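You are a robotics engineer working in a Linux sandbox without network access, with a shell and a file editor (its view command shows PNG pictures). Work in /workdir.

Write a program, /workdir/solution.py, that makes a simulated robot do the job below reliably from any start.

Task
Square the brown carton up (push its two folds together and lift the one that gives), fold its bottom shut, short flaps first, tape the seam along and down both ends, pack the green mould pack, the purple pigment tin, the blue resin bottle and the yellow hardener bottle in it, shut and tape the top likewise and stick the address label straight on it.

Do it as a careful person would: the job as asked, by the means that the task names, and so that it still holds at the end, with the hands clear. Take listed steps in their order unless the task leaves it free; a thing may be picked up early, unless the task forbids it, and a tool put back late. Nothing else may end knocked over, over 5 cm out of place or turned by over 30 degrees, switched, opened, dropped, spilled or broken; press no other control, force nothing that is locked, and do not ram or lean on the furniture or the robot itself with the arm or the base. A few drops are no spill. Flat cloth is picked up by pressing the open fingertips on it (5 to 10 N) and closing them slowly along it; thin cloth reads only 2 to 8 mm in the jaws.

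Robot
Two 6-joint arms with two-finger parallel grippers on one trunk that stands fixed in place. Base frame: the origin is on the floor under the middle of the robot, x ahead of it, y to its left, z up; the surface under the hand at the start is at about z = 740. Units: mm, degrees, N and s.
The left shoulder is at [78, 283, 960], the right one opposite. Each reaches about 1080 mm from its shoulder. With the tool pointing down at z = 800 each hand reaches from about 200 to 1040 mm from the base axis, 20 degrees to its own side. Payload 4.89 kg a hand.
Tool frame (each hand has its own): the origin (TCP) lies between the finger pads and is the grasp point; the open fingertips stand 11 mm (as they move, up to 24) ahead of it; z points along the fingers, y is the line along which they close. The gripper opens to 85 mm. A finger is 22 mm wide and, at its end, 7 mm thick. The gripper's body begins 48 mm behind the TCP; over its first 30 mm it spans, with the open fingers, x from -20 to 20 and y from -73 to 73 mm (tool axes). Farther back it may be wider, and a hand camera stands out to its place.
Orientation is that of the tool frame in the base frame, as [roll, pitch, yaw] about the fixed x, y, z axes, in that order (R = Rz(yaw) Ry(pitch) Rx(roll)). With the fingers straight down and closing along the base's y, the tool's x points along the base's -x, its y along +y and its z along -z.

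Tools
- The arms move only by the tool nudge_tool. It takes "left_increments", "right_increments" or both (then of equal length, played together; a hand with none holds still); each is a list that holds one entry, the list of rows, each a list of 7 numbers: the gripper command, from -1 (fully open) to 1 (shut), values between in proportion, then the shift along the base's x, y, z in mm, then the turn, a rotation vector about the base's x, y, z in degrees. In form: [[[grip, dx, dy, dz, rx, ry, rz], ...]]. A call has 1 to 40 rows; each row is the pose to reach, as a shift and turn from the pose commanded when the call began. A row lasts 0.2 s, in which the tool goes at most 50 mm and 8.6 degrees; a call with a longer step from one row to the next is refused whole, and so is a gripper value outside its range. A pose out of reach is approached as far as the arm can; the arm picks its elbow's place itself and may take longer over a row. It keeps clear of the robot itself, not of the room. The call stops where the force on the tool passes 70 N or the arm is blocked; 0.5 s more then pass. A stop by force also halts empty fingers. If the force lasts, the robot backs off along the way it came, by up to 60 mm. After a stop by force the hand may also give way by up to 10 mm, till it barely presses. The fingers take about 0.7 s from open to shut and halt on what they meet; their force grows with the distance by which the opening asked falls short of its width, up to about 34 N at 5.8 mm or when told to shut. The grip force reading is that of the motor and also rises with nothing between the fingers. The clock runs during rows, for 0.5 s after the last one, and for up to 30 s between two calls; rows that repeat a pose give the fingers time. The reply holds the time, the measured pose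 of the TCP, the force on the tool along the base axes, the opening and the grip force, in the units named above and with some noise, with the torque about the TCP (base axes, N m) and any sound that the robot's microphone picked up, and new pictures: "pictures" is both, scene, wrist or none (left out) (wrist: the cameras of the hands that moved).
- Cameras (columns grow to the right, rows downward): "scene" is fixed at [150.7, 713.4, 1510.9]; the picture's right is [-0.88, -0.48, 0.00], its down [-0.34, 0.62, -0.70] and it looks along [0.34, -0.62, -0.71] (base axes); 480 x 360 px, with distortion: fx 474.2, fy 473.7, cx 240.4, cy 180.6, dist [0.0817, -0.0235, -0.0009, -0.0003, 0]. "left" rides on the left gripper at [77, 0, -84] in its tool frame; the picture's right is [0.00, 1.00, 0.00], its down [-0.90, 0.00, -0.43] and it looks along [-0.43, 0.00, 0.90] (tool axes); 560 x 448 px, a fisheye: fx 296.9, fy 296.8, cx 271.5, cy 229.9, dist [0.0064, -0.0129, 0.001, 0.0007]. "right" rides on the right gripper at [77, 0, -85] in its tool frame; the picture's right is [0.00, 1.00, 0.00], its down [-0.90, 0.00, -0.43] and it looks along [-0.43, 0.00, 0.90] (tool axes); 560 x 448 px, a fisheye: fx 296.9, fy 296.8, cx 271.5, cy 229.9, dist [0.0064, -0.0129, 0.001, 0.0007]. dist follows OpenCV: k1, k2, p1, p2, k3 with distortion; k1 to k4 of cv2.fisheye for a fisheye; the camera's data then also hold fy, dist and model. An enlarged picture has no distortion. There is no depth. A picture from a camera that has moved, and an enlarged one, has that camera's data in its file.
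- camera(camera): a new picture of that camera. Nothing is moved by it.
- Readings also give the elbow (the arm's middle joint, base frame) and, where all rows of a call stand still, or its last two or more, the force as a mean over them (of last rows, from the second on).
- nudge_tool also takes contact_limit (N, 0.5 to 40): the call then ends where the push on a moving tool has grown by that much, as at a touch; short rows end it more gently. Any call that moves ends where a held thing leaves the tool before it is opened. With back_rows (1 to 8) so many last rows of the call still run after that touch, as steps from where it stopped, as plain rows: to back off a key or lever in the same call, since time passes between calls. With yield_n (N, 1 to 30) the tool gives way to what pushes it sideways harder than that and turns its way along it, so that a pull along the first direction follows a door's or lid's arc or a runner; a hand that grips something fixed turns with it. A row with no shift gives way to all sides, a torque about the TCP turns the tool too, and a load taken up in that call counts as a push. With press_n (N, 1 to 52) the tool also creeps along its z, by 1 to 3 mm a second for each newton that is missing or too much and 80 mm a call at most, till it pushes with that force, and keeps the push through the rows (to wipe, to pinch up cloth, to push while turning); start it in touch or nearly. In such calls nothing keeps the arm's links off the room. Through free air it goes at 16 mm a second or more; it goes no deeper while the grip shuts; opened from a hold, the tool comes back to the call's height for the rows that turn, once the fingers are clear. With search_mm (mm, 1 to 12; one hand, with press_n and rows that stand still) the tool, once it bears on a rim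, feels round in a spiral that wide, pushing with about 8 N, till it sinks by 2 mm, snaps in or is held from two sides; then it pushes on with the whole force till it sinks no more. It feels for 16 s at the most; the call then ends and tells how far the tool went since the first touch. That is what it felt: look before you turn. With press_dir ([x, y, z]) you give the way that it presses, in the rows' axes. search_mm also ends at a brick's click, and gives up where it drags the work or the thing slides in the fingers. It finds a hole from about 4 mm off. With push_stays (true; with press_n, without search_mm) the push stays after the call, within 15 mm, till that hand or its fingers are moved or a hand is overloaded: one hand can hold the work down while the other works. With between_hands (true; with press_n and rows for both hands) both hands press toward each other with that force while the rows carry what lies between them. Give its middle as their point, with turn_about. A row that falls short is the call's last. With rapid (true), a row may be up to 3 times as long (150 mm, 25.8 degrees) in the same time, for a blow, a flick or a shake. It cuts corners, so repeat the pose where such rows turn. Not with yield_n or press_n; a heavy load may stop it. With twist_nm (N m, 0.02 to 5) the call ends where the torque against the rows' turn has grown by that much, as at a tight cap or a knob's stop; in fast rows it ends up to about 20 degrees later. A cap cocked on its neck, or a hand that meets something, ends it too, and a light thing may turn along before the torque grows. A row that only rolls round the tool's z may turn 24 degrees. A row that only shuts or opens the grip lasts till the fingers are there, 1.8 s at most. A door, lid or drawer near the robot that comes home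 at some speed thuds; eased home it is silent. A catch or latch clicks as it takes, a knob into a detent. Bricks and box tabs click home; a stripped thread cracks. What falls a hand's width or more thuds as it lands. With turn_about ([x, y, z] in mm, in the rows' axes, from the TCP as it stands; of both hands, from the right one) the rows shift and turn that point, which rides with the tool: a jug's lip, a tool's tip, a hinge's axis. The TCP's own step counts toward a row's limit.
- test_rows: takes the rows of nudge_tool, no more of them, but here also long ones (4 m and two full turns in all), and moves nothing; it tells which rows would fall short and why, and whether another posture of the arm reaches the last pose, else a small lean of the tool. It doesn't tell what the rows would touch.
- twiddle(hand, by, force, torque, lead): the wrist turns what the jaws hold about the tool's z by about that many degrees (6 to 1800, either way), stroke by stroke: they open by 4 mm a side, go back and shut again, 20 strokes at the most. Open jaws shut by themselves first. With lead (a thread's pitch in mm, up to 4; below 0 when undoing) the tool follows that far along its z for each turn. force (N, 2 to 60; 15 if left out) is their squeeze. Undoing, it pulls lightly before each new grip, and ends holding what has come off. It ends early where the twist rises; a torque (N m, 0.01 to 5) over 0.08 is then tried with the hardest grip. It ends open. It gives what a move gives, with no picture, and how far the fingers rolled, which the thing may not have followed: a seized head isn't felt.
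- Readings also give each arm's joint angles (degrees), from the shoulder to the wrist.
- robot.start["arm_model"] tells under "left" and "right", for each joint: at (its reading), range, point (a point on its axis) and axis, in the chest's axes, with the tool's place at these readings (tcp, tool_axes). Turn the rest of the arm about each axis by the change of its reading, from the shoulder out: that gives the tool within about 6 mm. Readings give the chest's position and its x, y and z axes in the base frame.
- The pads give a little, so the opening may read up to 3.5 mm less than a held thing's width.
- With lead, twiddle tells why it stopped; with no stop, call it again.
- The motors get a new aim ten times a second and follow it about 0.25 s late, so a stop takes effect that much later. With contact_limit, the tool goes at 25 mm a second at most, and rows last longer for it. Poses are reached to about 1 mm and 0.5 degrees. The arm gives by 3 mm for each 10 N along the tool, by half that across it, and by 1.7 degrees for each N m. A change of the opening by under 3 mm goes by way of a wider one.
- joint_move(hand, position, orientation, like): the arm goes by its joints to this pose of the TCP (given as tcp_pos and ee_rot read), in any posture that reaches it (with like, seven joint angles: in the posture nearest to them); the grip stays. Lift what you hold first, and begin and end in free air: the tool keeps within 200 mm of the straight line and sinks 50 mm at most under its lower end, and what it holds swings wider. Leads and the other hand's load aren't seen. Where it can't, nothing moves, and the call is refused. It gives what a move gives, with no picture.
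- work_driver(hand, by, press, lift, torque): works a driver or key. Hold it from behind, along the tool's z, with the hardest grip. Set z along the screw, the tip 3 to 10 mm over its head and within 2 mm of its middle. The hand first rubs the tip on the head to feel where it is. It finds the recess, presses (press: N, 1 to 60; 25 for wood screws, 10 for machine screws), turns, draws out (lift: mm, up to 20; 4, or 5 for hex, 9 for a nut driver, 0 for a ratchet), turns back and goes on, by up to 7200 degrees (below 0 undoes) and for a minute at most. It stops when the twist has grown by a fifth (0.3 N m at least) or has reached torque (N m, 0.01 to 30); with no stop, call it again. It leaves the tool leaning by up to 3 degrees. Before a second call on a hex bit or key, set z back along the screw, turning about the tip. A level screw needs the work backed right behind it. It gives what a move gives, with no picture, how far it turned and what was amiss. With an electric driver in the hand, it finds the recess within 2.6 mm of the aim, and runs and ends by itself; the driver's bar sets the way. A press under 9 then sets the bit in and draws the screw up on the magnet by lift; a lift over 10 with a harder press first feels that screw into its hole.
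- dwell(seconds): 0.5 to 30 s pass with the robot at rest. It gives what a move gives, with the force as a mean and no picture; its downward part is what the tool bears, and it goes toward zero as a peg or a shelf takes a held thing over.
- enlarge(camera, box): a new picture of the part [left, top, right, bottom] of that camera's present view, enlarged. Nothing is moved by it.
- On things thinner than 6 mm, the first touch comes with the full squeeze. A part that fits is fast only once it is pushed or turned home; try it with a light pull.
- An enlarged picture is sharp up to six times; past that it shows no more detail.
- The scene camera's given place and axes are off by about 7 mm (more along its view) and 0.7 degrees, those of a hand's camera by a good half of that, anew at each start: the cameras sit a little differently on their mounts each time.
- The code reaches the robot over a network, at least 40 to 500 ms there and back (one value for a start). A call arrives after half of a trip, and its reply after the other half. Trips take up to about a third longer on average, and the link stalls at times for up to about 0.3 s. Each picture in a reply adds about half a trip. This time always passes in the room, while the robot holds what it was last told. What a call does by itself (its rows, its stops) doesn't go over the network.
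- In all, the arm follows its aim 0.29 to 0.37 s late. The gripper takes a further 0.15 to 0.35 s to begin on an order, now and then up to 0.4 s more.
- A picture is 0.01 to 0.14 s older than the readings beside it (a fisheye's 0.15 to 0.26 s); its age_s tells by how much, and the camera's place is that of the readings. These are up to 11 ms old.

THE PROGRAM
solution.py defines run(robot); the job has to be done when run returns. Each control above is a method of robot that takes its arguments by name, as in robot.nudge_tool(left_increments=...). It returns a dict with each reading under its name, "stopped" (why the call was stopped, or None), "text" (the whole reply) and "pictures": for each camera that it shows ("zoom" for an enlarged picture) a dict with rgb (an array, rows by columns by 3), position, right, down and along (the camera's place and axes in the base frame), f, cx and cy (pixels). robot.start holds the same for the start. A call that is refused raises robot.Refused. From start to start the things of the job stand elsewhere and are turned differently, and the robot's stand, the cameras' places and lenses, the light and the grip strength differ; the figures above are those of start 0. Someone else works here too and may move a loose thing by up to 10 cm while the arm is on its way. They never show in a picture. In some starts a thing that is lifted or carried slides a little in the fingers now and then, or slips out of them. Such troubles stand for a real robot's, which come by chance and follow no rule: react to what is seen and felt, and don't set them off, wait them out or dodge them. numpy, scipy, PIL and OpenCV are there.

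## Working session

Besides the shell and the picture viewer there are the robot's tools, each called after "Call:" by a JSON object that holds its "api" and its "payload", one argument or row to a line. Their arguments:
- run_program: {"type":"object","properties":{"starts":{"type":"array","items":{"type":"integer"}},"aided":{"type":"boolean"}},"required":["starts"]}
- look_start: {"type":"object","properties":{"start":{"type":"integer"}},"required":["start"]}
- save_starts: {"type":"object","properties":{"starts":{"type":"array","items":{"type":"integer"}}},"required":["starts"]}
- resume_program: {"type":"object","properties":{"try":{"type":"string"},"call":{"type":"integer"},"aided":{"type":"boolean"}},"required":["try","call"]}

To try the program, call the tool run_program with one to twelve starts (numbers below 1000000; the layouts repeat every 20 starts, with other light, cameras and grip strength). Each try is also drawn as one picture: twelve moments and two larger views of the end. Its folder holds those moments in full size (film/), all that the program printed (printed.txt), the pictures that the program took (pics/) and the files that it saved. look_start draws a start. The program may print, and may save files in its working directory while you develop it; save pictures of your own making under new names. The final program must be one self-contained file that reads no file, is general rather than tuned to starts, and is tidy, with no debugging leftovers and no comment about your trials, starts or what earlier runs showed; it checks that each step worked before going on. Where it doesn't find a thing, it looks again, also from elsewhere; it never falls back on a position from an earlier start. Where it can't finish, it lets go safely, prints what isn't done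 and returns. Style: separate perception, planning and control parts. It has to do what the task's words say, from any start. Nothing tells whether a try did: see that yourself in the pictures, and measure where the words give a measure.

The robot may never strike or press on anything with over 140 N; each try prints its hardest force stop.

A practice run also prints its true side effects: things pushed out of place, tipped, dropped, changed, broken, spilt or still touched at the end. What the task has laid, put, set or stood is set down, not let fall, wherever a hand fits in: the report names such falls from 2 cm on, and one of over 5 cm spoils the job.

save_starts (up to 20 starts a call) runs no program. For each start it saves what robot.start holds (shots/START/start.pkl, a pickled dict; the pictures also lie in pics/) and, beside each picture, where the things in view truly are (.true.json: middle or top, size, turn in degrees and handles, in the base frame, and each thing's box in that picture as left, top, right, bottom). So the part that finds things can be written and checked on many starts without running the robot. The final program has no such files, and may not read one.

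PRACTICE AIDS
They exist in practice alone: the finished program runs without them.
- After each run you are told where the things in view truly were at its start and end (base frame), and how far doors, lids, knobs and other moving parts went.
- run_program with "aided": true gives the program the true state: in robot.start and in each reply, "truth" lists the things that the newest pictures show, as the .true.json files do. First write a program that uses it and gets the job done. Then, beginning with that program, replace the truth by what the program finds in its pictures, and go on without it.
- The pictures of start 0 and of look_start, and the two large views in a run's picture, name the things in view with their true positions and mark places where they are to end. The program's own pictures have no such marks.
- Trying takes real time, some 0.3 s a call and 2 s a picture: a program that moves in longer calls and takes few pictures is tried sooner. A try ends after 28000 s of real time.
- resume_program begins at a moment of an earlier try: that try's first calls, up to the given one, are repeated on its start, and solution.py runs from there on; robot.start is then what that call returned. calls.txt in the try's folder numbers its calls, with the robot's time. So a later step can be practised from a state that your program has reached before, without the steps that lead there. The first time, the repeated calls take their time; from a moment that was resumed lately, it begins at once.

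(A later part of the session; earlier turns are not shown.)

```bash
cd /workdir && sed -n 381,730p plan.py
```

```text
def flap_push(carton, wall, angle, reach, tilt, opening, gap=0):
    """Tool pose whose fingers bear on a flap's outer face, `reach` from its hinge."""
    R, out, along = leaning(tilt), vec(cos(angle), 0, sin(angle)), vec(-sin(angle), 0, cos(angle))
    hinge = Z * HINGE[wall % 2] + out * BOARD
    if angle < -tilt:
        return carton.wall(wall) @ fingertip(hinge + FLAP * along + (FLAP - reach) * R[:, 2] + gap * R[:, 0], R, opening, -1)
    return carton.wall(wall) @ fingertip(hinge + reach * along + out * (gap + 11 * abs(out @ R[:, 0])), R, opening)


def folding(carton, left):
    """Both hands fold a pair of flaps in, far enough to stay when they spring back."""
    walls, short = {"left": left, "right": (left + 2) % 4}, left % 2 == SHORT
    opening, first = 14 if short else 60, min(carton.upper[list(walls.values())]) - 4

    def poses(angles, gap=0):
        return {hand: [flap_push(carton, wall, angle, 48 if short else np.interp(angle, (30, 84), (50, 40)),
                                 np.interp(angle, *(((60, 120), (15, 10)) if short else ((-40, 0), (42, 30)))), opening, gap)
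                       for angle in angles] for hand, wall in walls.items()}

    def raised(stage, up, out):
        return {hand: [path[0] + up * Z + out * carton.wall(walls[hand]).R[:, 0]] for hand, path in stage.items()}

    middle, last, rest = (100, 160, 65) if short else (45, 93, 25)
    first = min(first, rest)
    beside = poses([first], 14)
    return Motion({hand: opening for hand in HANDS}, above=raised(beside, 70, 0 if short else 40), beside=beside,
                  fold=poses([*np.arange(first, middle, 14), middle]), crease=poses(np.linspace(middle, last, 6)[1:]),
                  back=poses(np.linspace(last, rest, 7)[1:]), away=raised(poses([rest]), 100, 40 if short else 70))


def plan_folding(carton, kind, obstacles):
    return roomiest((folding(carton, left) for left in ((0, 2) if kind == SHORT else (1,))), obstacles)


def splaying(carton):
    """Both hands bend the long flaps outward, out of the way of the packing."""
    def poses(angles, gap=0, rise=0):
        def pose(angle):
            R, inward = leaning(15), vec(-cos(angle), 0, sin(angle))
            return fingertip(Z * (HINGE[LONG] + rise) + 48 * vec(sin(angle), 0, cos(angle)) + inward * (gap + 11 * abs(inward @ R[:, 0])), R, 60)
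        return {hand: [carton.wall(wall) @ pose(angle) for angle in angles] for hand, wall in zip(HANDS, (1, 3))}

    return Motion({hand: 60 for hand in HANDS}, above=poses([0], 12, 50), inside=poses([0], 12), bend=poses([0, 15, 30, 45, 60, 75, 90, 100, 110]),
                  back=poses([90, 75, 60]), clear=poses([50], 10), away=poses([50], 10, 80))


# ================================================================ planning: taping

WALL_TILTS, CUT_TILTS = (-5, 58), (50, 44, 38, 33, 28)


def gun_pose(carton, x, z, tilt):
    """The gun with its roller on the seam's line, ready to roll toward -x."""
    R = rz(-90) @ ry(90) @ rz(tilt)
    return carton.frame @ Frame(vec(x, 0, z) - R @ ROLLER, R)


def tape_route():
    """Stations of the roller: x, z, the gun's tilt, the slope of the surface's normal from upright, the force."""
    wall, top = END + ROLLER_RADIUS, TOP + ROLLER_RADIUS
    first, last = WALL_TILTS

    def along(xs):
        return [(x, top, np.interp(x, (-80, -40, 0, 40, 88), (last, 42, 25, 10, first)), 0, np.interp(x, (-80, -20), (5.5, 9))) for x in xs]

    return dict(near=[(wall + 30, 60, first, 90, 0), (wall + 15, -2, first, 90, 0)],
                up=[(wall, z, first, 90, 4.5) for z in (-2, 10, 22, 34)],
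                corner=[(wall, TOP - 6, first, 90, 4.5)] + [(END + 12 * sin(a), TOP + 12 * cos(a), first, a, 4) for a in (90, 60, 30, 0)],
                held=along((88, 72, 56, 40)), free=along((24, 8, -8, -24, -42, -60, -78)), edge=along((-92,)),
                hop=[(x, z, last, 0, 0) for x, z in ((-104, top), (-112, 58), (-116, 46), (-116, 33))],
                down=[(-wall, z, last, -90, 5) for z in (33, 24, 15, 6, -3)],
                cut=[(-wall, -3, tilt, -90, 3.5) for tilt in CUT_TILTS],
                off=[(-wall - 30, -3, 45, -90, 0), (-wall - 40, 70, 45, -90, 0)])


def holding(carton, x, pitch, yaw):
    """The left hand's poses, with its openings, as it comes down on both long flaps and shuts them."""
    return [(carton.frame @ fingertip(vec(x, 0, z), ry(pitch) @ rz(yaw) @ DOWN, opening), opening)
            for z, opening in ((135, 85), (85, 85), (78, 70), (68, 56), (58, 44), (49, 44))]


def plan_taping(carton, grip, obstacles):
    """The gun's motion, and the left hand's holds at the near and at the far end while it rolls."""
    route, loads = tape_route(), {"right": carried(grip.inverse(), GUN_BALLS)}

    def gun(*stages):
        return [gun_pose(carton, *station[:3]) @ grip for stage in stages for station in route[stage][::2] + route[stage][-1:]]

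    def with_hold(path, x, pitch, yaw):
        hold = holding(carton, x, pitch, yaw)
        motion = Motion({"left": 70, "right": 22}, loads, roll={"left": [hold[0][0]] + [hold[-1][0]] * len(path), "right": path[:1] + path})
        motion.hold = hold
        return motion

    def best_hold(path, x, pitches):
        return roomiest((with_hold(path, x, pitch, yaw) for yaw in (0, 180) for pitch in pitches), obstacles)

    return Series([best_hold(gun("near", "up", "corner", "held"), -55, (-10, -20, 0)),
                   roomiest([Motion({"right": 22}, loads, roll={"right": gun("free")})], obstacles),
                   best_hold(gun("off", "cut", "down", "hop", "edge"), 60, (0, 10, -10))])


def pivoting(gun, grip, angles):
    """Tool poses that keep the grip's orientation while the gun pivots in the jaws with its head on the table."""
    tip = vec(141, -18, -GUN_HEIGHT)
    return [Frame(gun @ (tip + ry(angle) @ (HANDLE - tip)), grip.R) for angle in angles]


def plan_gun_pick(gun, obstacles):
    """The right hand takes the handle with its camera toward the head; the jaws may turn the gun a little."""
    def picking(tilt, skew):
        grip = gun @ Frame(HANDLE, rz(skew) @ leaning(-tilt))
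        turned = gun @ Frame(HANDLE, rz(skew)) - gun.R @ rz(skew) @ HANDLE
        inward, pivot = unit((COLUMN["right"] - grip.p) * (1, 1, 0)), pivoting(turned, grip, np.linspace(0, 32 - tilt, 3)[1:])
        motion = Motion({"right": 60}, down={"right": [grip + 130 * Z + 15 * inward, grip + 45 * Z, grip]},
                        pivot={"right": [*pivot, pivot[-1] + 55 * Z]}, up={"right": [grip + 190 * Z + 40 * inward]})
        motion.hand, motion.tilt, motion.grip, motion.gun = "right", tilt, grip, turned
        motion.freight = np.vstack([carried(turned + rise * Z, GUN_BALLS) for rise in (0, 40)]) if skew else motion.freight
        return motion

    straight = roomiest((picking(tilt, 0) for tilt in (15, 22, 28, 8)), obstacles)
    if straight.ease >= TIGHT and straight.margin > 3:
        return straight
    return roomiest((picking(tilt, skew) for skew in (0, -7, 7, -14, 14, -20, 20) for tilt in (15, 22, 28)), obstacles, 12)


# ================================================================ planning: goods and label


# Grips of the goods: the fingers' tilt from the item's axis, and the slope from upright along which they come near.
STANDING_GRIPS = ((3, 0), (20, 20), (-20, 20), (35, 35), (-35, 35), (40, 75), (-40, 75))
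RAISING_GRIPS = ((50, 15), (-40, 15))
LYING_GRIPS = [(side * tilt, slope) for tilt, slope in ((90, 0), (70, 0), (110, 0), (130, 40), (145, 65), (35, 65)) for side in (1, -1)]


def goods_grip(item, tilt):
    deeper = item.width * np.interp(abs(tilt), (35, 40, 90), (0, 0.125, 0.25))
    return fingertip(Z * (item.height - item.depth + 3), rz(90) @ leaning(-tilt), item.width) @ Frame(deeper * Z)


def picking(item, foot, hand, tilt, slope):
    """The way to an item that is to be taken or set down."""
    grip = goods_grip(item, tilt)
    pose = foot @ grip
    out = unit(-pose.R[:, 2] * (1, 1, 0))
    near = 45 * (out * sin(slope) + Z * cos(slope))
    far = near + (85 + 50 * (foot.p[2] > TABLE + 1)) * (out * sin(slope / 2) + Z * cos(slope / 2))
    motion = Motion({hand: item.width + 16}, down={hand: [pose + far, pose + near, pose]})
    motion.hand, motion.grip, motion.foot, motion.tilt, motion.slope = hand, grip, foot, tilt, slope
    motion.freight = np.vstack([item.balls(foot + shift) for shift in (near / 2, near, (near + far) / 2)])
    return motion


def plan_pick(item, foot, grips, obstacles, hands=HANDS):
    def twist(option):
        pose = foot.turned(option[1]) @ goods_grip(item, 0)
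        return abs(joints_for(option[0], pose.p, pose.R)[5]) + 400 * (option[0] == "left")

    options = sorted(itertools.product(hands, range(0, 360, 15 if stands(foot) and not item.square else 90)), key=twist)
    return roomiest((picking(item, foot.turned(yaw), hand, tilt, slope) for tilt, slope in grips for hand, yaw in options
                     if stands(foot) or foot.turned(yaw).R[2, 1] * np.sign(tilt) < -0.9), obstacles)


def plan_packing_pick(item, foot, obstacles):
    return plan_pick(item, foot, [(item.tilt, item.tilt - 3)], obstacles)


def plan_parking_pick(item, foot, obstacles, hands=HANDS):
    """Any grip of a standing item; of a lying one, if there is room, a grip in which it can be stood up."""
    pick = plan_pick(item, foot, STANDING_GRIPS if stands(foot) else RAISING_GRIPS, obstacles, hands)
    return pick if stands(foot) or pick.margin > 3 else plan_pick(item, foot, LYING_GRIPS, obstacles, hands)


def plan_put(item, bench, hand, yaws=(0, 180)):
    """The way of a held item to the free place in the carton that is nearest to its own."""
    carton, obstacles = bench.carton, bench.obstacles()
    packed = [other.block(foot) for other, foot in bench.goods.items() if other is not item and bench.inside(other)]
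    swept = np.sqrt(FLAP ** 2 - (HINGE[SHORT] - FLOOR - item.height) ** 2) if not item.lean else 5
    limit = vec(HALF[SHORT] - swept, HALF[LONG] - 0.5) - item.width / 2

    def putting(x, y, yaw):
        lean = np.sign(x) * item.lean * (abs(x) > 30)
        edge = -np.sign(lean) * item.width / 2 * X
        feet = [carton.frame @ Frame(vec(x * part, y * part, FLOOR + z) + edge, ry(-lean)) @ Frame(-edge, rz(yaw))
                for z, part in ((185, 0.6), (88, 0.85), (0, 1))]
        motion = Motion({hand: item.width + 10}, down={hand: [foot @ goods_grip(item, item.tilt) for foot in feet]})
        motion.hand, motion.yaw, motion.foot = hand, yaw, carton.frame @ Frame((x, y, FLOOR - 1), rz(yaw))
        return motion

    def room(motion):
        free = balls_to(item.balls(motion.foot), packed)
        return min(free, motion.room(obstacles) + 2) if free > 0 else free - 10

    steps = (0, -3, 3, -6, 6, *range(-132, 133, 12))
    places = sorted({tuple(np.clip(vec(x, y) + item.place, -limit, limit)) for x in steps for y in steps}, key=lambda place: norm(vec(*place) - item.place))
    return best_of((putting(*place, yaw) for place in places for yaw in yaws), room, 4, 40)[0]


def plan_parking(item, pick, bench, spot, busy):
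    """The way down to a free place for an item, clear of some motions and good for taking it from there."""
    obstacles, low = bench.obstacles(item), busy.balls
    carton = upright(spot, SPLAYED)
    later, low = bench.obstacles(item, "carton") + [carton.hull()], low[low[:, 2] - low[:, 3] < TABLE + 140]
    here = (*item.middle(pick.foot)[:2], pick.foot.yaw)
    start = on_table(*here) if abs(pick.tilt) < 60 else item.lying(*here).turned(180 * (pick.tilt < 0))

    def room(place):
        block = item.block(place)
        if not bench.supports(block.corners()):
            return -np.inf
        free = min(0.5 * balls_to(low, [block]), balls_to(item.balls(place), obstacles + later[-1:]) - 15)
        if free > 3:
            free = min(free, picking(item, place, pick.hand, pick.tilt, pick.slope).room(obstacles))
        if free > 3 and stands(place):
            return min(free, picking(item, place, pick.hand, item.tilt, 0).room(later))
        return min(free, plan_pick(item, place, RAISING_GRIPS, obstacles).margin) if free > 3 else free

    moves = itertools.product(range(-400, 401, 20), range(-400, 401, 20), (0, 90, -90, 180))
    moves = sorted(moves, key=lambda move: np.hypot(*move[:2]) + abs(move[2]))
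    place, margin = best_of((moved(start, move) for move in moves), room, 18, 4000)
    require(margin > 3, f"there is no room to move the {item} aside")
    return picking(item, place, pick.hand, pick.tilt, pick.slope)


def pinching(slope, roll):
    """Fingers along +x and sloping down, closing across a sheet."""
    return ry(slope - 90) @ rz(roll) @ DOWN


def plan_peeling(label, obstacles):
    """The right hand pinches the label's free end and draws it off the feeder."""
    def peeling(slope, roll):
        pose = label @ fingertip(vec(PINCH - 47, 0, LABEL_HEIGHT - 1.5 + 10 * sin(slope)), pinching(slope, roll), 0)
        back = -label.R[:, 0]
        motion = Motion({"right": 30}, near={"right": [pose + 45 * back + 70 * Z, pose + 40 * back]}, pinch={"right": [pose]},
                        draw={"right": [pose + 65 * back + 6 * Z]}, up={"right": [pose + 75 * back + 130 * Z]})
        motion.roll = roll
        return motion

    return roomiest((peeling(slope, roll) for slope in (25, 30, 35, 40) for roll in (90, -90)), obstacles)


def label_place(carton, side=-1):
    return carton.frame @ Frame((0, 33 * side, TOP))


def plan_labelling(carton, roll, obstacles, seat=Frame()):
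    """The right hand lays the label down from its far end; the left one presses it on."""
    def labelling(side, slope, pitch, yaw):
        place, overhang = label_place(carton, side), LABEL_PART - PINCH

        def lay(x, z):
            tool = place @ fingertip(vec(x, 0, z) - overhang * vec(cos(slope), 0, -sin(slope)), pinching(slope, roll), 0)
            return pinched_label(tool) @ (pinched_label(tool) @ seat).inverse() @ tool

        def dab(x, z):
            return place @ fingertip(vec(x, 0, z), ry(pitch) @ rz(yaw) @ DOWN, 20)

        arc = [lay(50 - 66 * cos(angle), 66 * sin(angle)) for angle in (46, 38, 25, 12, 4, 1)]
        out = arc[-1] + place.R @ vec(-26, 0, 4)
        aside = dab(60, 150) + place.R[:, 1] * 100
        motion = Motion({"left": 20, "right": 16}, lay={"left": [aside] * 7, "right": [lay(0, 110), *arc]},
                        press={"left": [dab(17, 70), dab(17, 8)], "right": arc[-1:] * 2},
                        out={"left": [dab(17, 0)] * 2, "right": [out, out + place.R @ vec(-20, 0, 60)]})
        motion.place, motion.dab = place, dab
        return motion

    return roomiest((labelling(side, slope, pitch, yaw) for side in (-1, 1) for slope in (32, 38)
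                     for pitch, yaw in ((10, 180), (0, 180), (10, 0), (20, 180))), obstacles)


# ================================================================ planning: the work spot


def bottom_up(spot, upper=OPEN):
    return Carton(spot, upper).set_down()


def upright(spot, upper=OPEN):
    return Carton(spot, upper, SHUT).set_down()


def closing_steps(bench, carton):
    """Planners for the motions that shut and tape the carton's upper end."""
    folded = carton.changed(upper=FOLDED).blocks()
    return [lambda *without: plan_taping(carton, USUAL_GRIP, bench.obstacles("carton", "gun", *without)),
            lambda *without: plan_gun_pick(bench.gun, bench.obstacles("carton", "gun", *without) + folded),
            lambda *without: plan_folding(carton, SHORT, bench.obstacles("carton", *without)),
            lambda *without: plan_folding(carton, LONG, bench.obstacles("carton", *without))]


def steps_before_packing(bench, bottom_spot, top_spot):
    return [lambda *without: plan_turning_over(bottom_up(bottom_spot, SHUT), top_spot, bench.obstacles("carton", *without)),
            lambda *without: roomiest([splaying(upright(top_spot))], bench.obstacles("carton", *without)),
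            *closing_steps(bench, bottom_up(bottom_spot))]


def steps_at_top_spot(bench, spot):
    return [*closing_steps(bench, upright(spot, SPLAYED)), *steps_before_packing(bench, spot, spot)[:2],
            lambda *without: plan_peeling(bench.label, bench.obstacles("carton", "label", *without) + upright(spot, SHUT).blocks()),
            lambda *without: plan_labelling(upright(spot), 90, bench.obstacles("carton", "label", *without))]


def plan_spot(bench, steps_at, wish):
    """A place on the table near a wished one that has room for some steps, and few goods in the way."""
    order, best = list(range(len(steps_at(wish)))), 0

    def room(spot):
        nonlocal best
        steps, margin = steps_at(spot), np.inf
        for k in list(order):
            margin = min(margin, steps[k](*GOODS).margin)
            if margin <= best + 0.5:
                order.insert(0, order.pop(order.index(k)))
                return -np.inf
        best = margin
        return margin

    def cost(spot):
        zone = Block(spot @ Frame(10 * X), (290, 290, 100), 40)
        crowd = sum(zone.distance(foot.p) < item.width / 2 for item, foot in bench.goods.items())
        return norm(spot.p - wish.p) + 2.5 * abs(spot.yaw - wish.yaw) + 60 * crowd

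    obstacles, outline = bench.obstacles("carton", *GOODS), Block(Frame((0, 0, 50)), (220, 170, 100)).balls(5)
    spots = [on_table(x, y, yaw) for x in range(390, 700, 25) for y in range(-95, 230, 25) for yaw in range(-45, 46, 15)]
    spots = (spot for spot in sorted(spots, key=cost)
             if bench.supports(spot @ patch((-100, 100), (-70, 70))) and balls_to(carried(spot, outline), obstacles) > 0)
    spot, margin = best_of(itertools.islice(spots, 400), room, 14, 200)
    require(margin > 2, "there is no room on the table to work on the carton")
    return spot


def plan_spots(bench):
    """Where the carton's bottom is shut, and where it is packed and its top is shut."""
    top_spot = plan_spot(bench, lambda spot: steps_at_top_spot(bench, spot), on_table(515, 30))
    return plan_spot(bench, lambda spot: steps_before_packing(bench, spot, top_spot), top_spot), top_spot


def plan_making_up(bench, flat, spot):
    """The motions that bring the flat carton to its place, square it and stand it on the work spot."""
    planners = [lambda *without: plan_squaring(flat, bench.obstacles("carton", *without)),
                lambda *without: plan_standing_up(squared(flat), spot, bench.obstacles("carton", *without))]
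    if flat is not bench.flat:
        planners.append(lambda *without: plan_drag(bench.flat, flat, bench.obstacles("carton", *without)))
    return Series(map(sparing, planners))
```

```bash
cd /workdir && sed -n 1,390p work.py
```

```text
from eyes import *
from plan import *

# ================================================================ control: the arms


class Lost(Failed):
    """What a hand held has left it."""


class Arms:
    """Keeps track of what both hands were told and of what they hold, and moves them."""

    def __init__(self, robot):
        self.robot, self.reply = robot, robot.start
        self.aim = {hand: self.pose(hand) for hand in HANDS}
        self.openings, self.loads, self.held, self.heard = {hand: 85.0 for hand in HANDS}, {}, {}, ""

    def pose(self, hand):
        return tool_pose(self.reply, hand)

    def force(self, hand):
        return vec(*self.reply.get(hand + "_mean force", self.reply[hand + "_ft_force"]))

    def width(self, hand):
        return self.reply[hand + "_opening"]

    def free(self):
        return [hand for hand in HANDS if hand not in self.loads]

    def row(self, hand, pose):
        aim = self.aim[hand]
        grip = np.clip(1 - self.openings[hand] / 42.5, -1, 1)
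        return [float(value) for value in (grip, *(pose.p - aim.p), *rotvec(pose.R @ aim.R.T))]

    def follow(self, paths, speed=200.0, spin=38.0, hold=0, openings=None, **options):
        """Goes through waypoints and stands still for `hold` rows. Returns why the robot stopped early, or None."""
        def rows_through(paths):
            dense = densify({hand: [self.aim[hand], *path] for hand, path in paths.items()}, speed * 0.2, spin * 0.2)
            return {hand: path[1:] for hand, path in dense.items()}

        self.openings.update(openings or {})
        rows = rows_through({hand: path + path[-1:] * hold for hand, path in paths.items()})
        while any(rows.values()):
            increments = {hand + "_increments": [[self.row(hand, pose) for pose in path[:40]]] for hand, path in rows.items()}
            self.reply = self.robot.nudge_tool(**increments, **options)
            self.heard += self.reply.get("heard") or ""
            stop = self.reply["stopped"] or ("out of reach" if "out of reach" in self.reply["text"] else None)
            self.aim.update({hand: self.pose(hand) if stop else path[:40][-1] for hand, path in rows.items()})
            left = re.search(r"row (\d+) \((\w+) hand\): the held thing left", stop or "")
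            for hand in list(self.loads):
                if left and left[2] == hand or self.width(hand) < self.held[hand] - 12:
                    del self.loads[hand]
                    raise Lost(f"it slipped out of the {hand} hand")
            if stop and not left:
                return stop
            rows = rows_through({hand: path[int(left[1]) - 1:] for hand, path in rows.items()}) if left else {hand: path[40:] for hand, path in rows.items()}
        return None

    def move(self, paths, **options):
        """As follow, where nothing should stop the hands."""
        stop = self.follow(paths, **options)
        require(not stop, f"a move was stopped ({stop})")

    def shift(self, hand, by, **options):
        self.move({hand: [self.aim[hand] + by]}, **options)

    def touch(self, hand, by, limit=3):
        """Moves slowly until the hand meets something."""
        require(self.follow({hand: [self.aim[hand] + by]}, speed=15, contact_limit=limit), "a hand met nothing where it should")

    def press(self, hand, force):
        """Sets the force with which a hand that rests on something bears down."""
        for _ in range(4):
            missing = force - self.force(hand)[2]
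            if abs(missing) < 2.5:
                break
            self.shift(hand, -np.clip(0.3 * missing, -3, 3) * Z, hold=3)

    def grip(self, hand, opening):
        self.move({hand: [self.aim[hand]]}, openings={hand: opening}, hold=3)

    def take(self, hand, balls):
        """Notes that a shut hand holds a thing of some shape."""
        self.loads[hand], self.held[hand] = balls, self.width(hand)

    def release(self, hand, opening):
        del self.loads[hand]
        self.grip(hand, opening)

    def lower(self, hand, rest):
        """Lowers a hand until what it holds is borne: at about the pose expected, or else twice at the same height."""
        for _ in range(6):
            before = self.aim[hand].p[2]
            if not self.follow({hand: [rest - 12 * Z]}, speed=15, contact_limit=3) or self.aim[hand].p[2] < rest.p[2] + 5 or before - self.aim[hand].p[2] < 3:
                break

    def rise(self, hands, height):
        self.follow({hand: [self.aim[hand] + max(height - self.aim[hand].p[2], 0) * Z] for hand in hands}, contact_limit=15)

    def let_go(self):
        """Sets down what the hands still hold, and lifts them clear."""
        for hand in list(self.loads):
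            with contextlib.suppress(Lost):
                self.lower(hand, Frame((*self.aim[hand].p[:2], TABLE + 20), self.aim[hand].R))
                self.release(hand, self.width(hand) + 30)
        self.rise(HANDS, 1060)

    def wait(self, seconds):
        self.reply = self.robot.dwell(seconds=seconds)

    def settle(self, hands, **options):
        """Lets hands come to rest, and draws the record of the free ones' aims toward where they are."""
        self.move({hand: [self.aim[hand]] for hand in hands}, **options)
        for hand in set(hands) & set(self.free()):
            aim, pose = self.aim[hand], self.pose(hand)
            self.aim[hand] = aim.toward(pose, 1.0 if aim.apart(pose)[0] > 6 else 0.4)
        return self.reply

    def travel(self, goals, obstacles, openings=None):
        """Brings hands to poses through free air; after a stop, from higher up and one at a time."""
        openings = {hand: width for hand, width in (openings or {}).items() if hand not in self.loads}
        widths = {hand: min(85, max(self.width(hand), openings.get(hand, 0))) for hand in HANDS}
        for attempt in range(3):
            due = {hand: goal for hand, goal in goals.items() if max(goal.apart(self.aim[hand])) > 0.01}
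            ways = plan_trip(self.aim, due, widths, self.loads, obstacles, attempt == 0) if due else []
            if not any(self.follow(way, speed=240, spin=42, openings={hand: openings[hand] for hand in way if hand in openings}) for way in ways):
                return
            self.rise(due, max(self.aim[hand].p[2] for hand in due) + 40)
        raise Failed("the hands are stopped on their way")

    def go_to(self, motion, obstacles):
        """Brings hands to the start of a motion, and an idle one out of its way."""
        self.travel({hand: motion.start.get(hand) or plan_rest(hand, self.aim[hand], motion, obstacles) for hand in HANDS}, obstacles, motion.openings)


class Roller:
    """Rolls the held gun over the carton with set forces, allowing for the give of the arm and of the jaws."""

    TWIST = 4.3e-5  # radians for each N mm

    def __init__(self, arms, carton, grip):
        self.arms, self.carton, self.grip, self.offset = arms, carton, grip, np.zeros(3)

    def give(self, pose, force):
        gun = pose @ self.grip.inverse()
        lever, along, total = gun @ ROLLER - pose.p, pose.R[:, 2], force + GUN_WEIGHT
        torque = np.cross(lever, force) + np.cross(gun @ ROLL - pose.p, GUN_WEIGHT)
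        return 0.15 * (total + dot(total, along) * along) + self.TWIST * np.cross(torque, lever)

    def normal(self, slope):
        return self.carton.frame.R @ vec(sin(slope), 0, cos(slope))

    def pose(self, x, z, tilt, slope, force):
        pose = gun_pose(self.carton, x, z, tilt) @ self.grip + self.offset
        return pose - self.give(pose, force * self.normal(slope))

    def roll(self, stations, hold=0):
        self.arms.move({"right": [self.pose(*station) for station in stations]}, speed=25, spin=20, hold=hold)

    def bear(self, station, tolerance):
        """Rolls to a station and corrects the course until the force is within the tolerance."""
        normal, wanted = self.normal(station[3]), station[4]
        for _ in range(6):
            self.roll([station], hold=3)
            pose, excess = self.arms.aim["right"], dot(self.arms.force("right") - GUN_WEIGHT, normal) - wanted
            self.offset = np.clip(self.offset + normal * excess * dot(self.give(pose, normal) - self.give(pose, 0 * normal), normal), -25, 25)
            if abs(excess) < tolerance * wanted:
                break

    def run_over(self, stations):
        for k, station in enumerate(stations):
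            self.bear(station, 0.6 if k else 0.3)

    def cut(self, stations):
        """Tips the gun until its blade is heard to part the tape."""
        self.arms.heard = ""
        for station in stations + [(*station[:4], 2 * station[4]) for station in stations[1:]]:
            self.roll([station], hold=3)
            if "snap" in self.arms.heard:
                break


# ================================================================ control: looking about

BEARINGS = {"left": 55, "right": -125}, {"left": 125, "right": -55}, {"left": 90, "right": -90}
OVERHEAD = [Block(Frame((800, 0, TABLE)), (700, 2000, 540))]


class Lookout:
    """Takes the hands' cameras to where they see things, and keeps the bench up to date."""

    def __init__(self, arms):
        self.arms, self.cameras, self.bench = arms, Cameras(), None

    def snap(self, hands, masking_loads=True):
        return self.cameras.pictures(self.arms.settle(hands, pictures="wrist"), self.arms.loads if masking_loads else {})

    def survey(self):
        arms, replies = self.arms, [self.arms.reply]
        arms.move({hand: [Frame((*pose.p[:2], 1130), pose.R)] for hand, pose in arms.aim.items()})
        for shift in (vec(0, 0, 0), vec(-50, 60, 30)):
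            for station in plan_survey(shift):
                arms.travel(station, OVERHEAD)
                replies.append(arms.settle(HANDS, pictures="wrist"))
            self.bench, missing = find_bench(self.cameras.learn(replies))
            if not missing:
                return self.bench
        raise Failed("no picture shows the " + " or the ".join(missing))

    def take_looks(self, looks):
        pictures = []
        for look in joined(looks):
            self.arms.go_to(look, self.bench.obstacles())
            pictures += self.snap(look.start)
            self.refresh(pictures)
        return pictures

    def search(self, target, find, name):
        """Looks at a point with the free hands, from one pair of sides after another, until `find` has a result."""
        for bearings in BEARINGS:
            pictures = self.take_looks([plan_look(hand, target, bearings[hand], self.bench.obstacles()) for hand in self.arms.free()])
            found = find(pictures) if pictures else None
            if found is not None:
                return found
        raise Failed(f"no picture shows the {name}")

    def refresh(self, pictures):
        """Notes goods that have been moved."""
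        for item in self.bench.movable():
            foot = self.bench.goods[item]
            found = find_item(pictures, item, around(foot.p, 120)) if stands(foot) else None
            if found is not None and norm(found.p - foot.p) > 8:
                self.bench.goods[item] = found

    def find(self, thing, pictures):
        """The pose that pictures show for a thing near its known place, or None."""
        bench, window = self.bench, around(self.bench.pose(thing).p, 120)
        if thing == "gun":
            return find_gun(pictures, window, bench.gun.yaw + np.arange(-60, 61, 6))
        if thing == "label":
            return find_label(pictures, window, bench.label.yaw + np.arange(-30, 31, 6))
        if thing in GOODS:
            return refind_item(pictures, thing, bench.goods[thing])
        if bench.carton is None:
            return find_flat(pictures, window)
        carton, score = place_carton(pictures, bench.carton, 24, 9)
        if score < CARTON_SEEN:
            carton, score = place_carton(pictures, place_carton(pictures, bench.carton, 120, 36)[0], 12, 4)
        return carton.frame if score >= CARTON_SEEN else None

    def find_anywhere(self, thing, pictures):
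        """As find, but what can be dropped may have fallen over, turned round or rolled away."""
        window = around(self.bench.pose(thing).p, 280)
        if thing in GOODS:
            return find_fallen(pictures, thing, window, self.bench.floors)
        return find_gun(pictures, window) if thing == "gun" else self.find(thing, pictures)

    def locate(self, thing):
        self.bench.put(thing, self.search(self.bench.pose(thing).p, lambda pictures: self.find_anywhere(thing, pictures), thing))

    def shift_seen(self, thing, pictures):
        """How far from its known place pictures show a thing; if that is little, it becomes its known place."""
        known, found = self.bench.pose(thing), self.find(thing, pictures)
        shift = np.inf if found is None else norm(found.p - known.p)
        if shift < 12:
            self.bench.put(thing, found)
        return shift

    def in_place(self, thing, hands):
        """Whether a thing is still in its place, as seen from where the hands are."""
        found = self.find(thing, self.snap(hands))
        return found is not None and norm(found.p - self.bench.pose(thing).p) < 6

    def look_inside(self, hand):
        """Finds the open carton and the goods packed in it from where a hand is. Returns the goods that it does not see in their places."""
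        pictures = self.snap([hand])
        frame = self.find("carton", pictures)
        if frame is None:
            self.locate("carton")
        else:
            self.bench.put("carton", frame)
        return [item for item in GOODS if item in self.bench.packed and self.shift_seen(item, pictures) >= 12]

    def taped(self):
        """Whether there is tape all along the seam and down its two ends."""
        bench = self.bench
        pictures = self.take_looks(plan_end_looks(bench.carton, bench.obstacles()))

        def find(more):
            frame = self.find("carton", more)
            if frame is not None:
                bench.put("carton", frame)
                pictures.extend(more)
                shares = find_tape(pictures, bench.carton)
                return False if any(share < 0.8 for share in shares if share is not None) else None if None in shares else True

        return self.search(bench.carton.frame.p, find, "tape on the carton")

    def gauge(self, carton):
        """Finds the carton that has just been let go in about some pose, and how far from square it is."""
        def find(pictures):
            found, score = find_skew(pictures, carton, 24 if carton.lies else 0)
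            return found if score >= CARTON_SEEN else None

        self.bench.carton = carton
        self.bench.carton = self.search(carton.frame.p, find, "carton")
        return abs(self.bench.carton.skew)

    def inspect(self, upper, walls):
        """Finds the standing carton and the angles of the flaps that were just moved."""
        def find(pictures):
            carton = self.bench.carton
            for _ in range(2):
                carton, score = place_carton(pictures, find_flaps(pictures, carton, walls), 15, 6)
            return carton if score >= CARTON_SEEN else None

        self.bench.carton = self.bench.carton.changed(upper=upper)
        self.bench.carton = self.search(self.bench.carton.frame.p, find, "carton")
        return self.bench.carton.upper[list(walls)]


# ================================================================ control: the job


class Job:
    def __init__(self, robot):
        self.arms = Arms(robot)
        self.lookout = Lookout(self.arms)
        self.bench = self.bottom_spot = self.top_spot = self.busy = None

    def steps(self):
        return [("find the things", self.prepare), ("square the carton up", self.square), ("stand it bottom up", self.stand_up),
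                ("fold its bottom shut", self.shut), ("tape its bottom", self.tape), ("turn it over", self.turn_over), ("open its top wide", self.splay),
                *((f"pack the {item}", functools.partial(self.pack, GOODS[:k + 1])) for k, item in enumerate(GOODS)),
                ("fold its top shut", self.shut), ("tape its top", self.tape), ("stick the label on", self.label)]

    def prepare(self):
        bench = self.bench = self.lookout.survey()
        self.bottom_spot, self.top_spot = plan_spots(bench)
        self.busy = Series(map(sparing, steps_before_packing(bench, self.bottom_spot, self.top_spot)))
        self.busy.append(plan_making_up(bench, plan_flat_place(bench), self.bottom_spot))
        self.clear(self.busy)
        obstacles = bench.obstacles("carton", *GOODS) + upright(self.top_spot, SPLAYED).blocks()
        for item in GOODS:
            if plan_packing_pick(item, bench.goods[item], obstacles).margin < TIGHT:
                self.park(item, self.busy)

    # ---------------------------------------------------------------- coming near

    def go_to(self, motion):
        self.arms.go_to(motion, self.bench.obstacles())

    def approach(self, thing, planner, *leaving, prepare=lambda: None):
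        """Makes room for a motion on a thing and goes to its start; again if the thing has been moved meanwhile."""
        for _ in range(4):
            prepare()
            motion = sparing(lambda *without: planner(self.bench.obstacles(thing, *(self.bench.movable(*leaving) if without else ()))))
            require(motion.margin > 0, f"there is no room for the hands at the {thing}")
            self.clear(motion, thing, *leaving)
            self.go_to(motion)
            known = self.bench.pose(thing)
            if self.lookout.in_place(thing, motion.start):
                return motion
            self.lookout.locate(thing)
            if norm(self.bench.pose(thing).p - known.p) < 3:
                self.go_to(motion)
                return motion
        raise Failed(f"the {thing} does not stay in its place")

    def grasp(self, thing, planner, width, *leaving):
        """Shuts a hand on a thing of some width; after a miss, looks for it and tries again. Returns the motion."""
        arms, doubted = self.arms, False
        for _ in range(5):
            pick = self.approach(thing, planner, *leaving)
            hand, known = pick.hand, self.bench.pose(thing)
            above, near, grasp = pick["down"][hand]
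            if not arms.follow({hand: [near]}, hold=1) and (doubted or self.lookout.in_place(thing, [hand])):
                if not arms.follow({hand: [grasp]}, contact_limit=6):
                    arms.grip(hand, 0)
                    if abs(arms.width(hand) - width + 0.5) < 4:
                        return pick
                    arms.grip(hand, pick.openings[hand])
            arms.move({hand: [near, above]}, speed=150)
            self.lookout.locate(thing)
            doubted = norm(self.bench.pose(thing).p - known.p) < 3
        raise Failed(f"the fingers get no hold on the {thing}")

    def clear(self, plan, *leaving):
        """Moves aside the goods that stand in the way of a plan."""
```

```bash
cd /workdir && sed -n 391,780p work.py
```

```text
        for item in self.bench.movable(*leaving):
            if balls_to(plan.balls, [item.block(self.bench.goods[item])]) < 8:
                self.park(item, Series([plan, self.busy]), *leaving)

    # ---------------------------------------------------------------- goods

    def set_down(self, item, put):
        """Lowers a held item and lets go of it, unless it meets something high above its place. Returns whether it did."""
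        arms, hand = self.arms, put.hand
        above, near, place = put["down"][hand]
        arms.move({hand: [near]}, speed=120)
        arms.follow({hand: [place + 14 * Z]}, speed=25, contact_limit=3)
        arms.lower(hand, place)
        if arms.aim[hand].p[2] > place.p[2] + 22:
            arms.move({hand: [near, above]}, speed=100)
            return False
        arms.release(hand, item.width + 10)
        arms.move({hand: [arms.aim[hand] @ Frame(-(item.depth + 8) * Z), above]})
        self.bench.goods[item] = put.foot
        return True

    def transfer(self, item, pick, aim):
        """Lifts a grasped item and sets it down in the way that `aim` leads to. Returns False, and where it fell, if it slips."""
        arms, bench, hand = self.arms, self.bench, pick.hand
        arms.take(hand, carried(pick.grip.inverse(), item.block(Frame()).balls()))
        bench.taken.add(item)
        try:
            arms.move({hand: pick["down"][hand][1::-1]}, speed=150)
            require(any(self.set_down(item, aim()) for _ in range(3)), f"something is in the way of the {item}")
            return True
        except Lost:
            bench.goods[item] = on_table(*arms.aim[hand].p[:2])
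            arms.rise([hand], 960)
            self.lookout.locate(item)
            return False
        finally:
            bench.taken.remove(item)

    def park(self, item, busy, *leaving):
        """Stands an item on the table, out of the way of some motions."""
        bench = self.bench

        def aim():
            self.go_to(put)
            return put

        for _ in range(5):
            pick = self.grasp(item, lambda obstacles: plan_parking_pick(item, bench.goods[item], obstacles), item.width, item, *leaving)
            put = plan_parking(item, pick, bench, self.top_spot, busy)
            if self.transfer(item, pick, aim):
                if self.lookout.shift_seen(item, self.lookout.snap([pick.hand])) >= 12 or pick.tilt not in dict(STANDING_GRIPS):
                    self.lookout.locate(item)
                if stands(bench.goods[item]):
                    return
        raise Failed(f"the {item} cannot be stood aside")

    def stow(self, item):
        """Puts an item that stands within reach into the carton, and checks on all that is in it."""
        bench, lookout = self.bench, self.lookout
        pick = self.grasp(item, lambda obstacles: plan_packing_pick(item, bench.goods[item], obstacles), item.width, item)

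        def aim():
            for _ in range(3):
                put = plan_put(item, bench, pick.hand)
                self.go_to(put)
                lookout.look_inside(pick.hand)
                better = plan_put(item, bench, pick.hand, [put.yaw])
                if max(better.start[pick.hand].apart(self.arms.aim[pick.hand])) < 15:
                    return better
            raise Failed("the carton does not stay in its place")

        if self.transfer(item, pick, aim):
            bench.packed.add(item)
        else:
            self.go_to(plan_put(item, bench, pick.hand))
        for other in lookout.look_inside(pick.hand):
            known = bench.goods[other]
            lookout.locate(other)
            if not stands(bench.goods[other]) or norm(bench.goods[other].p - known.p) > 15:
                bench.packed.remove(other)

    def pack(self, goods):
        """Sees to it that some goods are in the carton, upright and in their places as far as the fingers can reach them."""
        bench = self.bench
        for _ in range(10):
            item = next((item for item in goods if item not in bench.packed), None)
            if item is None:
                bench.taken.update(GOODS if len(goods) == len(GOODS) else ())
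                return
            foot, obstacles = bench.goods[item], bench.obstacles(item, *bench.movable())
            if stands(foot) and plan_packing_pick(item, foot, obstacles).margin > 3:
                self.stow(item)
            elif bench.inside(item) and plan_parking_pick(item, foot, obstacles).margin <= 0:
                bench.packed.add(item)
            else:
                self.park(item, self.busy)
        raise Failed(f"the {item} does not come to stand in the carton")

    # ---------------------------------------------------------------- making up the carton

    def drag(self, place):
        arms, bench = self.arms, self.bench
        motion = self.approach("carton", lambda obstacles: plan_drag(bench.flat, place, obstacles))
        hand = motion.hand
        arms.move(motion["down"])
        if arms.follow({hand: [arms.aim[hand] - 18 * Z]}, speed=15, contact_limit=3):
            arms.press(hand, 10)
            arms.move({hand: [Frame((*pose.p[:2], arms.aim[hand].p[2]), pose.R) for pose in motion["slide"][hand]]}, speed=50, spin=15, hold=1)
            bench.flat = place
        arms.shift(hand, 110 * Z)
        self.lookout.locate("carton")

    def make_room_for_squaring(self):
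        """Slides the flat carton to where both hands can work on it."""
        for enough in (8, 5, 3, 1):
            place = plan_flat_place(self.bench, enough)
            if max(place.apart(self.bench.flat)) < 1:
                break
            self.drag(place)

    def start_opening(self, motion):
        """Squeezes the folds and begins to lift one. Returns the squeeze that remains: a flat that opens gives way."""
        arms = self.arms
        if arms.follow(motion["down"], speed=100) or arms.follow({hand: path[:1] for hand, path in motion["squeeze"].items()}, contact_limit=8):
            return 0.0
        for stage, speed in (("squeeze", 25), ("open", 40)):
            if arms.follow(motion[stage], speed=speed, hold=2):
                return np.inf
        return norm((arms.force("left") - arms.force("right"))[:2]) / 2

    def square(self):
        arms, bench, height = self.arms, self.bench, 0.0
        for _ in range(5):
            motion = self.approach("carton", lambda obstacles: plan_squaring(bench.flat, obstacles, height), prepare=self.make_room_for_squaring)
            squeeze, known = self.start_opening(motion), bench.flat
            if 2.5 < squeeze < 11:
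                break
            arms.move({hand: [arms.aim[hand].toward(path[-1], 0.8), path[-1], path[0]] for hand, path in motion["down"].items()}, speed=50)
            self.lookout.locate("carton")
            height += 0 if norm(bench.flat.p - known.p) > 40 else 2 if squeeze > 3 else -1.5
        else:
            raise Failed("the flat carton does not open")
        arms.move(motion["rise"], speed=70, spin=20)
        arms.move(motion["hand_over"], speed=150)
        arms.move(motion["over"], speed=50)
        arms.follow({motion.lifter: motion["press"][motion.lifter]}, speed=25, contact_limit=8)
        arms.wait(4)
        arms.move(motion["back"], speed=70)
        require(self.lookout.gauge(squared(bench.flat)) < 20, "the carton does not stay square")

    def carry(self, goal):
        """Takes the carton between both hands and sets it down in a new pose."""
        arms, bench = self.arms, self.bench
        motion = self.approach("carton", lambda obstacles: plan_carry(bench.carton, goal, obstacles))
        arms.move(motion["near"])
        arms.move(motion["squeeze"], speed=40, hold=3)
        axis = unit(arms.aim["left"].p - arms.aim["right"].p)
        for _ in range(4):
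            missing = 12 - dot(arms.force("left") - arms.force("right"), axis) / 2
            if abs(missing) < 3.5:
                break
            arms.move({hand: [arms.aim[hand] - SIDE[hand] * np.clip(0.25 * missing, -2, 2) * axis] for hand in HANDS}, hold=3)
        require(abs(missing) < 6, "the hands get no hold on the carton")
        nips = {hand: path[0].inverse() @ arms.aim[hand] for hand, path in motion["squeeze"].items()}
        stop = arms.follow({hand: [pose @ nips[hand] for pose in path] for hand, path in motion["carry"].items()}, speed=120, spin=28, hold=1)
        arms.follow({hand: [pose - (250 if stop else 11) * Z] for hand, pose in arms.aim.items()}, speed=15, contact_limit=2.5)
        axis = unit(arms.aim["left"].p - arms.aim["right"].p)
        arms.move({hand: [pose + 20 * SIDE[hand] * axis] for hand, pose in arms.aim.items()}, speed=60)
        require(not stop, f"the carton met something ({stop})")
        arms.move(motion["away"])
        require(self.lookout.gauge(goal) < 25, "the carton does not stay square")

    def carry_through(self, planner):
        series = sparing(lambda *without: planner(self.bench.carton, self.bench.obstacles("carton", *without)))
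        require(series.margin > 0, "there is no room to turn the carton")
        self.clear(series)
        for motion in series:
            self.carry(motion.goal)

    def stand_up(self):
        self.carry_through(lambda carton, obstacles: plan_standing_up(carton, self.bottom_spot, obstacles))
        self.bench.carton = self.bench.carton.forward()
        self.busy.pop()

    def turn_over(self):
        self.carry_through(lambda carton, obstacles: plan_turning_over(carton, self.top_spot, obstacles))
        self.bench.carton = self.bench.carton.reversed().forward()
        self.busy = Series([splaying(self.bench.carton)])

    def fold(self, kind, force):
        """Folds a pair of flaps in, with some force at most. Returns the angles to which they spring back."""
        arms, bench = self.arms, self.bench
        motion = self.approach("carton", lambda obstacles: plan_folding(bench.carton, kind, obstacles))
        arms.move(motion["beside"])
        jammed = arms.follow(motion["fold"], speed=50, **({"contact_limit": force} if kind == LONG else {}))
        if not jammed:
            arms.follow(motion["crease"], speed=25, contact_limit=force)
            arms.wait(10)
            start = np.argmin([norm(pose.p - arms.aim["left"].p) for pose in motion["back"]["left"]])
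            arms.move({hand: path[start:] for hand, path in motion["back"].items()}, speed=70)
        arms.move(motion["away"])
        return self.lookout.inspect(bench.carton.with_flaps(kind, 86 if kind == SHORT else 10 if jammed else 40).upper, (kind, kind + 2))

    def shut(self):
        """Folds the short flaps and then the long ones; harder if they do not stay."""
        for short, long in ((6, 14), (12, 24), (16, 34)):
            if self.bench.carton.upper[LONG::2].max() < 15 and self.fold(SHORT, short).min() < 78 and short < 16:
                continue
            if self.fold(LONG, long).min() >= 27:
                return
        raise Failed("the flaps do not stay folded")

    def splay(self):
        arms, bench = self.arms, self.bench
        motion = self.approach("carton", lambda obstacles: roomiest([splaying(bench.carton)], obstacles))
        arms.move(motion["inside"])
        arms.move(motion["bend"], speed=50, hold=4)
        for name in ("back", "clear", "away"):
            arms.move(motion[name], speed=100)
        require(self.lookout.inspect(SPLAYED, (1, 3)).max() < -30, "the long flaps do not stay open")

    # ---------------------------------------------------------------- taping

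    def lift_gun(self, pick):
        """Lifts the handle in a soft grip, in which the gun swings down until it rests against the hand."""
        arms = self.arms
        arms.grip("right", arms.width("right") - 5.8 * 21 / max(arms.reply["right_grasp_force"], 10))
        arms.take("right", carried(USUAL_GRIP.inverse(), GUN_BALLS))
        self.bench.taken.add("gun")
        arms.move(pick["pivot"], speed=80, hold=4)
        arms.grip("right", 0)
        arms.move(pick["up"], speed=80, hold=2)

    def gun_grip(self):
        grip = find_grip(self.lookout.snap(["right"])[0], self.arms.pose("right"))
        require(grip is not None, "the gun does not sit right in the hand")
        self.arms.loads["right"] = carried(grip.inverse(), GUN_BALLS)
        return grip

    def return_gun(self, pick):
        arms, bench = self.arms, self.bench
        self.go_to(Motion({"right": 22}, arms.loads, down={"right": [*pick["up"]["right"], pick.grip]}))
        droop = (pick.gun @ self.gun_grip()).apart(pick.grip)[1]
        way = pivoting(pick.gun, pick.grip, np.linspace(droop + 3, 0, 4))
        arms.move({"right": [way[0] + 20 * Z]}, speed=100)
        arms.move({"right": way}, speed=50, hold=2)
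        arms.release("right", 60)
        arms.move({"right": pick["down"]["right"][1::-1]})
        bench.taken.remove("gun")
        bench.gun = pick.gun

    def hold_down(self, hold):
        for pose, opening in hold[1:]:
            self.arms.move({"left": [pose]}, speed=50, openings={"left": opening}, hold=3 * (pose is hold[-1][0]))
        self.arms.press("left", 12)

    def aim_gun(self):
        """Brings the gun and the left hand over the carton. Returns their plan and how the gun sits in the hand."""
        bench, grip = self.bench, self.gun_grip()
        for _ in range(3):
            plan = self.approach("carton", lambda obstacles: plan_taping(bench.carton, grip, obstacles))
            seen = self.gun_grip()
            if max(seen.apart(grip)) < 3.5:
                return plan, grip
            grip = seen
        raise Failed("the gun does not stay still in the hand")

    def lay_strip(self):
        """Runs one strip of tape up the far end, along the seam and down the near end. Returns whether the tape took."""
        arms, bench, route = self.arms, self.bench, tape_route()
        (first, middle, last), grip = self.aim_gun()
        roller = Roller(arms, bench.carton, grip)
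        self.hold_down(first.hold)
        arms.move({"right": [roller.pose(*route["near"][1])]})
        arms.heard = ""
        roller.run_over(route["up"])
        roller.roll(route["corner"])
        roller.run_over(route["held"][:1])
        if "rip" not in arms.heard:
            arms.move({hand: [pose + 70 * Z] for hand, pose in arms.aim.items()}, speed=60)
            return False
        bench.carton = bench.carton.changed(upper=SHUT)
        roller.run_over(route["held"][1:])
        arms.shift("left", 60 * Z)
        arms.travel({"left": plan_rest("left", arms.aim["left"], middle, bench.obstacles())}, bench.obstacles())
        roller.run_over(route["free"])
        arms.travel({"left": last.hold[3][0] + 40 * Z}, bench.obstacles(), {"left": 44})
        arms.settle(["left"])
        self.hold_down(last.hold[-3:])
        roller.roll(route["edge"] + route["hop"])
        roller.run_over(route["down"])
        roller.cut(route["cut"])
        arms.move({"right": [roller.pose(*station) for station in route["off"]]}, speed=60)
        arms.shift("left", 70 * Z)
        return True

    def find_dropped_gun(self):
        arms, bench = self.arms, self.bench
        gun = arms.aim["right"] @ USUAL_GRIP.inverse()
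        bench.gun = on_table(*gun.p[:2], gun.yaw, TABLE + GUN_HEIGHT)
        arms.let_go()
        bench.taken.remove("gun")
        self.lookout.locate("gun")

    def tape(self):
        """Takes the gun, lays a strip and puts the gun back; again if the strip is not whole or the gun slips."""
        bench, home, laid = self.bench, None, False
        for _ in range(4):
            self.clear(sparing(lambda *without: plan_taping(bench.carton, USUAL_GRIP, bench.obstacles("carton", "gun", *without))))
            pick = self.grasp("gun", lambda obstacles: plan_gun_pick(bench.gun, obstacles), 22)
            home = home or pick
            try:
                self.lift_gun(pick)
                laid = laid or self.lay_strip()
                self.return_gun(home)
            except Lost:
                self.find_dropped_gun()
            else:
                laid = laid and self.lookout.taped()
                if laid:
                    return
            if not laid:
                self.lookout.inspect(bench.carton.with_flaps(LONG, 62).upper, (1, 3))
        raise Failed("the tape does not stick all along")

    # ---------------------------------------------------------------- the label

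    def peel(self):
        """Draws the label off its feeder. Returns the roll with which the hand holds it."""
        arms, bench = self.arms, self.bench
        for _ in range(3):
            peel = self.approach("label", lambda obstacles: plan_peeling(bench.label, obstacles))
            arms.move(peel["near"])
            arms.move(peel["pinch"], speed=50, hold=1)
            arms.grip("right", 0)
            arms.take("right", HELD_LABEL_BALLS)
            arms.move(peel["draw"], speed=25)
            arms.move(peel["up"], speed=120)
            if self.lookout.find("label", self.lookout.snap(["right"])) is None:
                bench.taken.add("label")
                return peel.roll
            arms.release("right", 30)
        raise Failed("the label does not come off its feeder")

    def hold_label_over_carton(self, roll):
        """Returns the motion that lays the label down straight, however it sits in the fingers."""
        arms, bench = self.arms, self.bench
        self.approach("carton", lambda obstacles: plan_labelling(bench.carton, roll, obstacles))
        for _ in range(3):
            seat = find_held_label(self.lookout.snap(["left"], masking_loads=False)[0], arms.pose("right"))
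            if seat is not None:
                lay = plan_labelling(bench.carton, roll, bench.obstacles("carton"), seat)
                self.go_to(lay)
                return lay
            arms.shift("left", bench.carton.frame.R @ vec(0, -25, 25))
        raise Failed("the label is not in the fingers")

    def label(self):
        arms, bench = self.arms, self.bench
        lay = self.hold_label_over_carton(self.peel())
        arms.move(lay["lay"], speed=40, hold=1)
        arms.move({"left": lay["press"]["left"]})
        arms.touch("left", -20 * Z, 6)
        arms.release("right", 16)
        arms.move({"right": lay["out"]["right"]}, speed=30)
        arms.shift("left", 30 * Z)
        arms.travel({"right": Frame((450, -330, 1100), DOWN)}, bench.obstacles())
        for x in (-33, 0, 33):
            arms.move({"left": [lay.dab(x, 25), lay.dab(x, 8)]})
            arms.touch("left", -20 * Z, 6)
            arms.shift("left", 25 * Z)
        arms.shift("left", 50 * Z)
        label = self.lookout.search(lay.place.p, lambda pictures: find_stuck_label(pictures, lay.place), "label on the carton")
        require(abs(wrap(label.yaw - lay.place.yaw, 180)) < 8, "the label is crooked")


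def run(robot):
    job = Job(robot)
    steps = job.steps()
    for k, (name, step) in enumerate(steps):
        try:
            step()
        except (Failed, robot.Refused) as trouble:
            print(f"Stopped because {trouble}. Not done: {'; '.join(name for name, _ in steps[k:])}.")
            break
    with contextlib.suppress(Failed, robot.Refused):
        job.arms.let_go()
```

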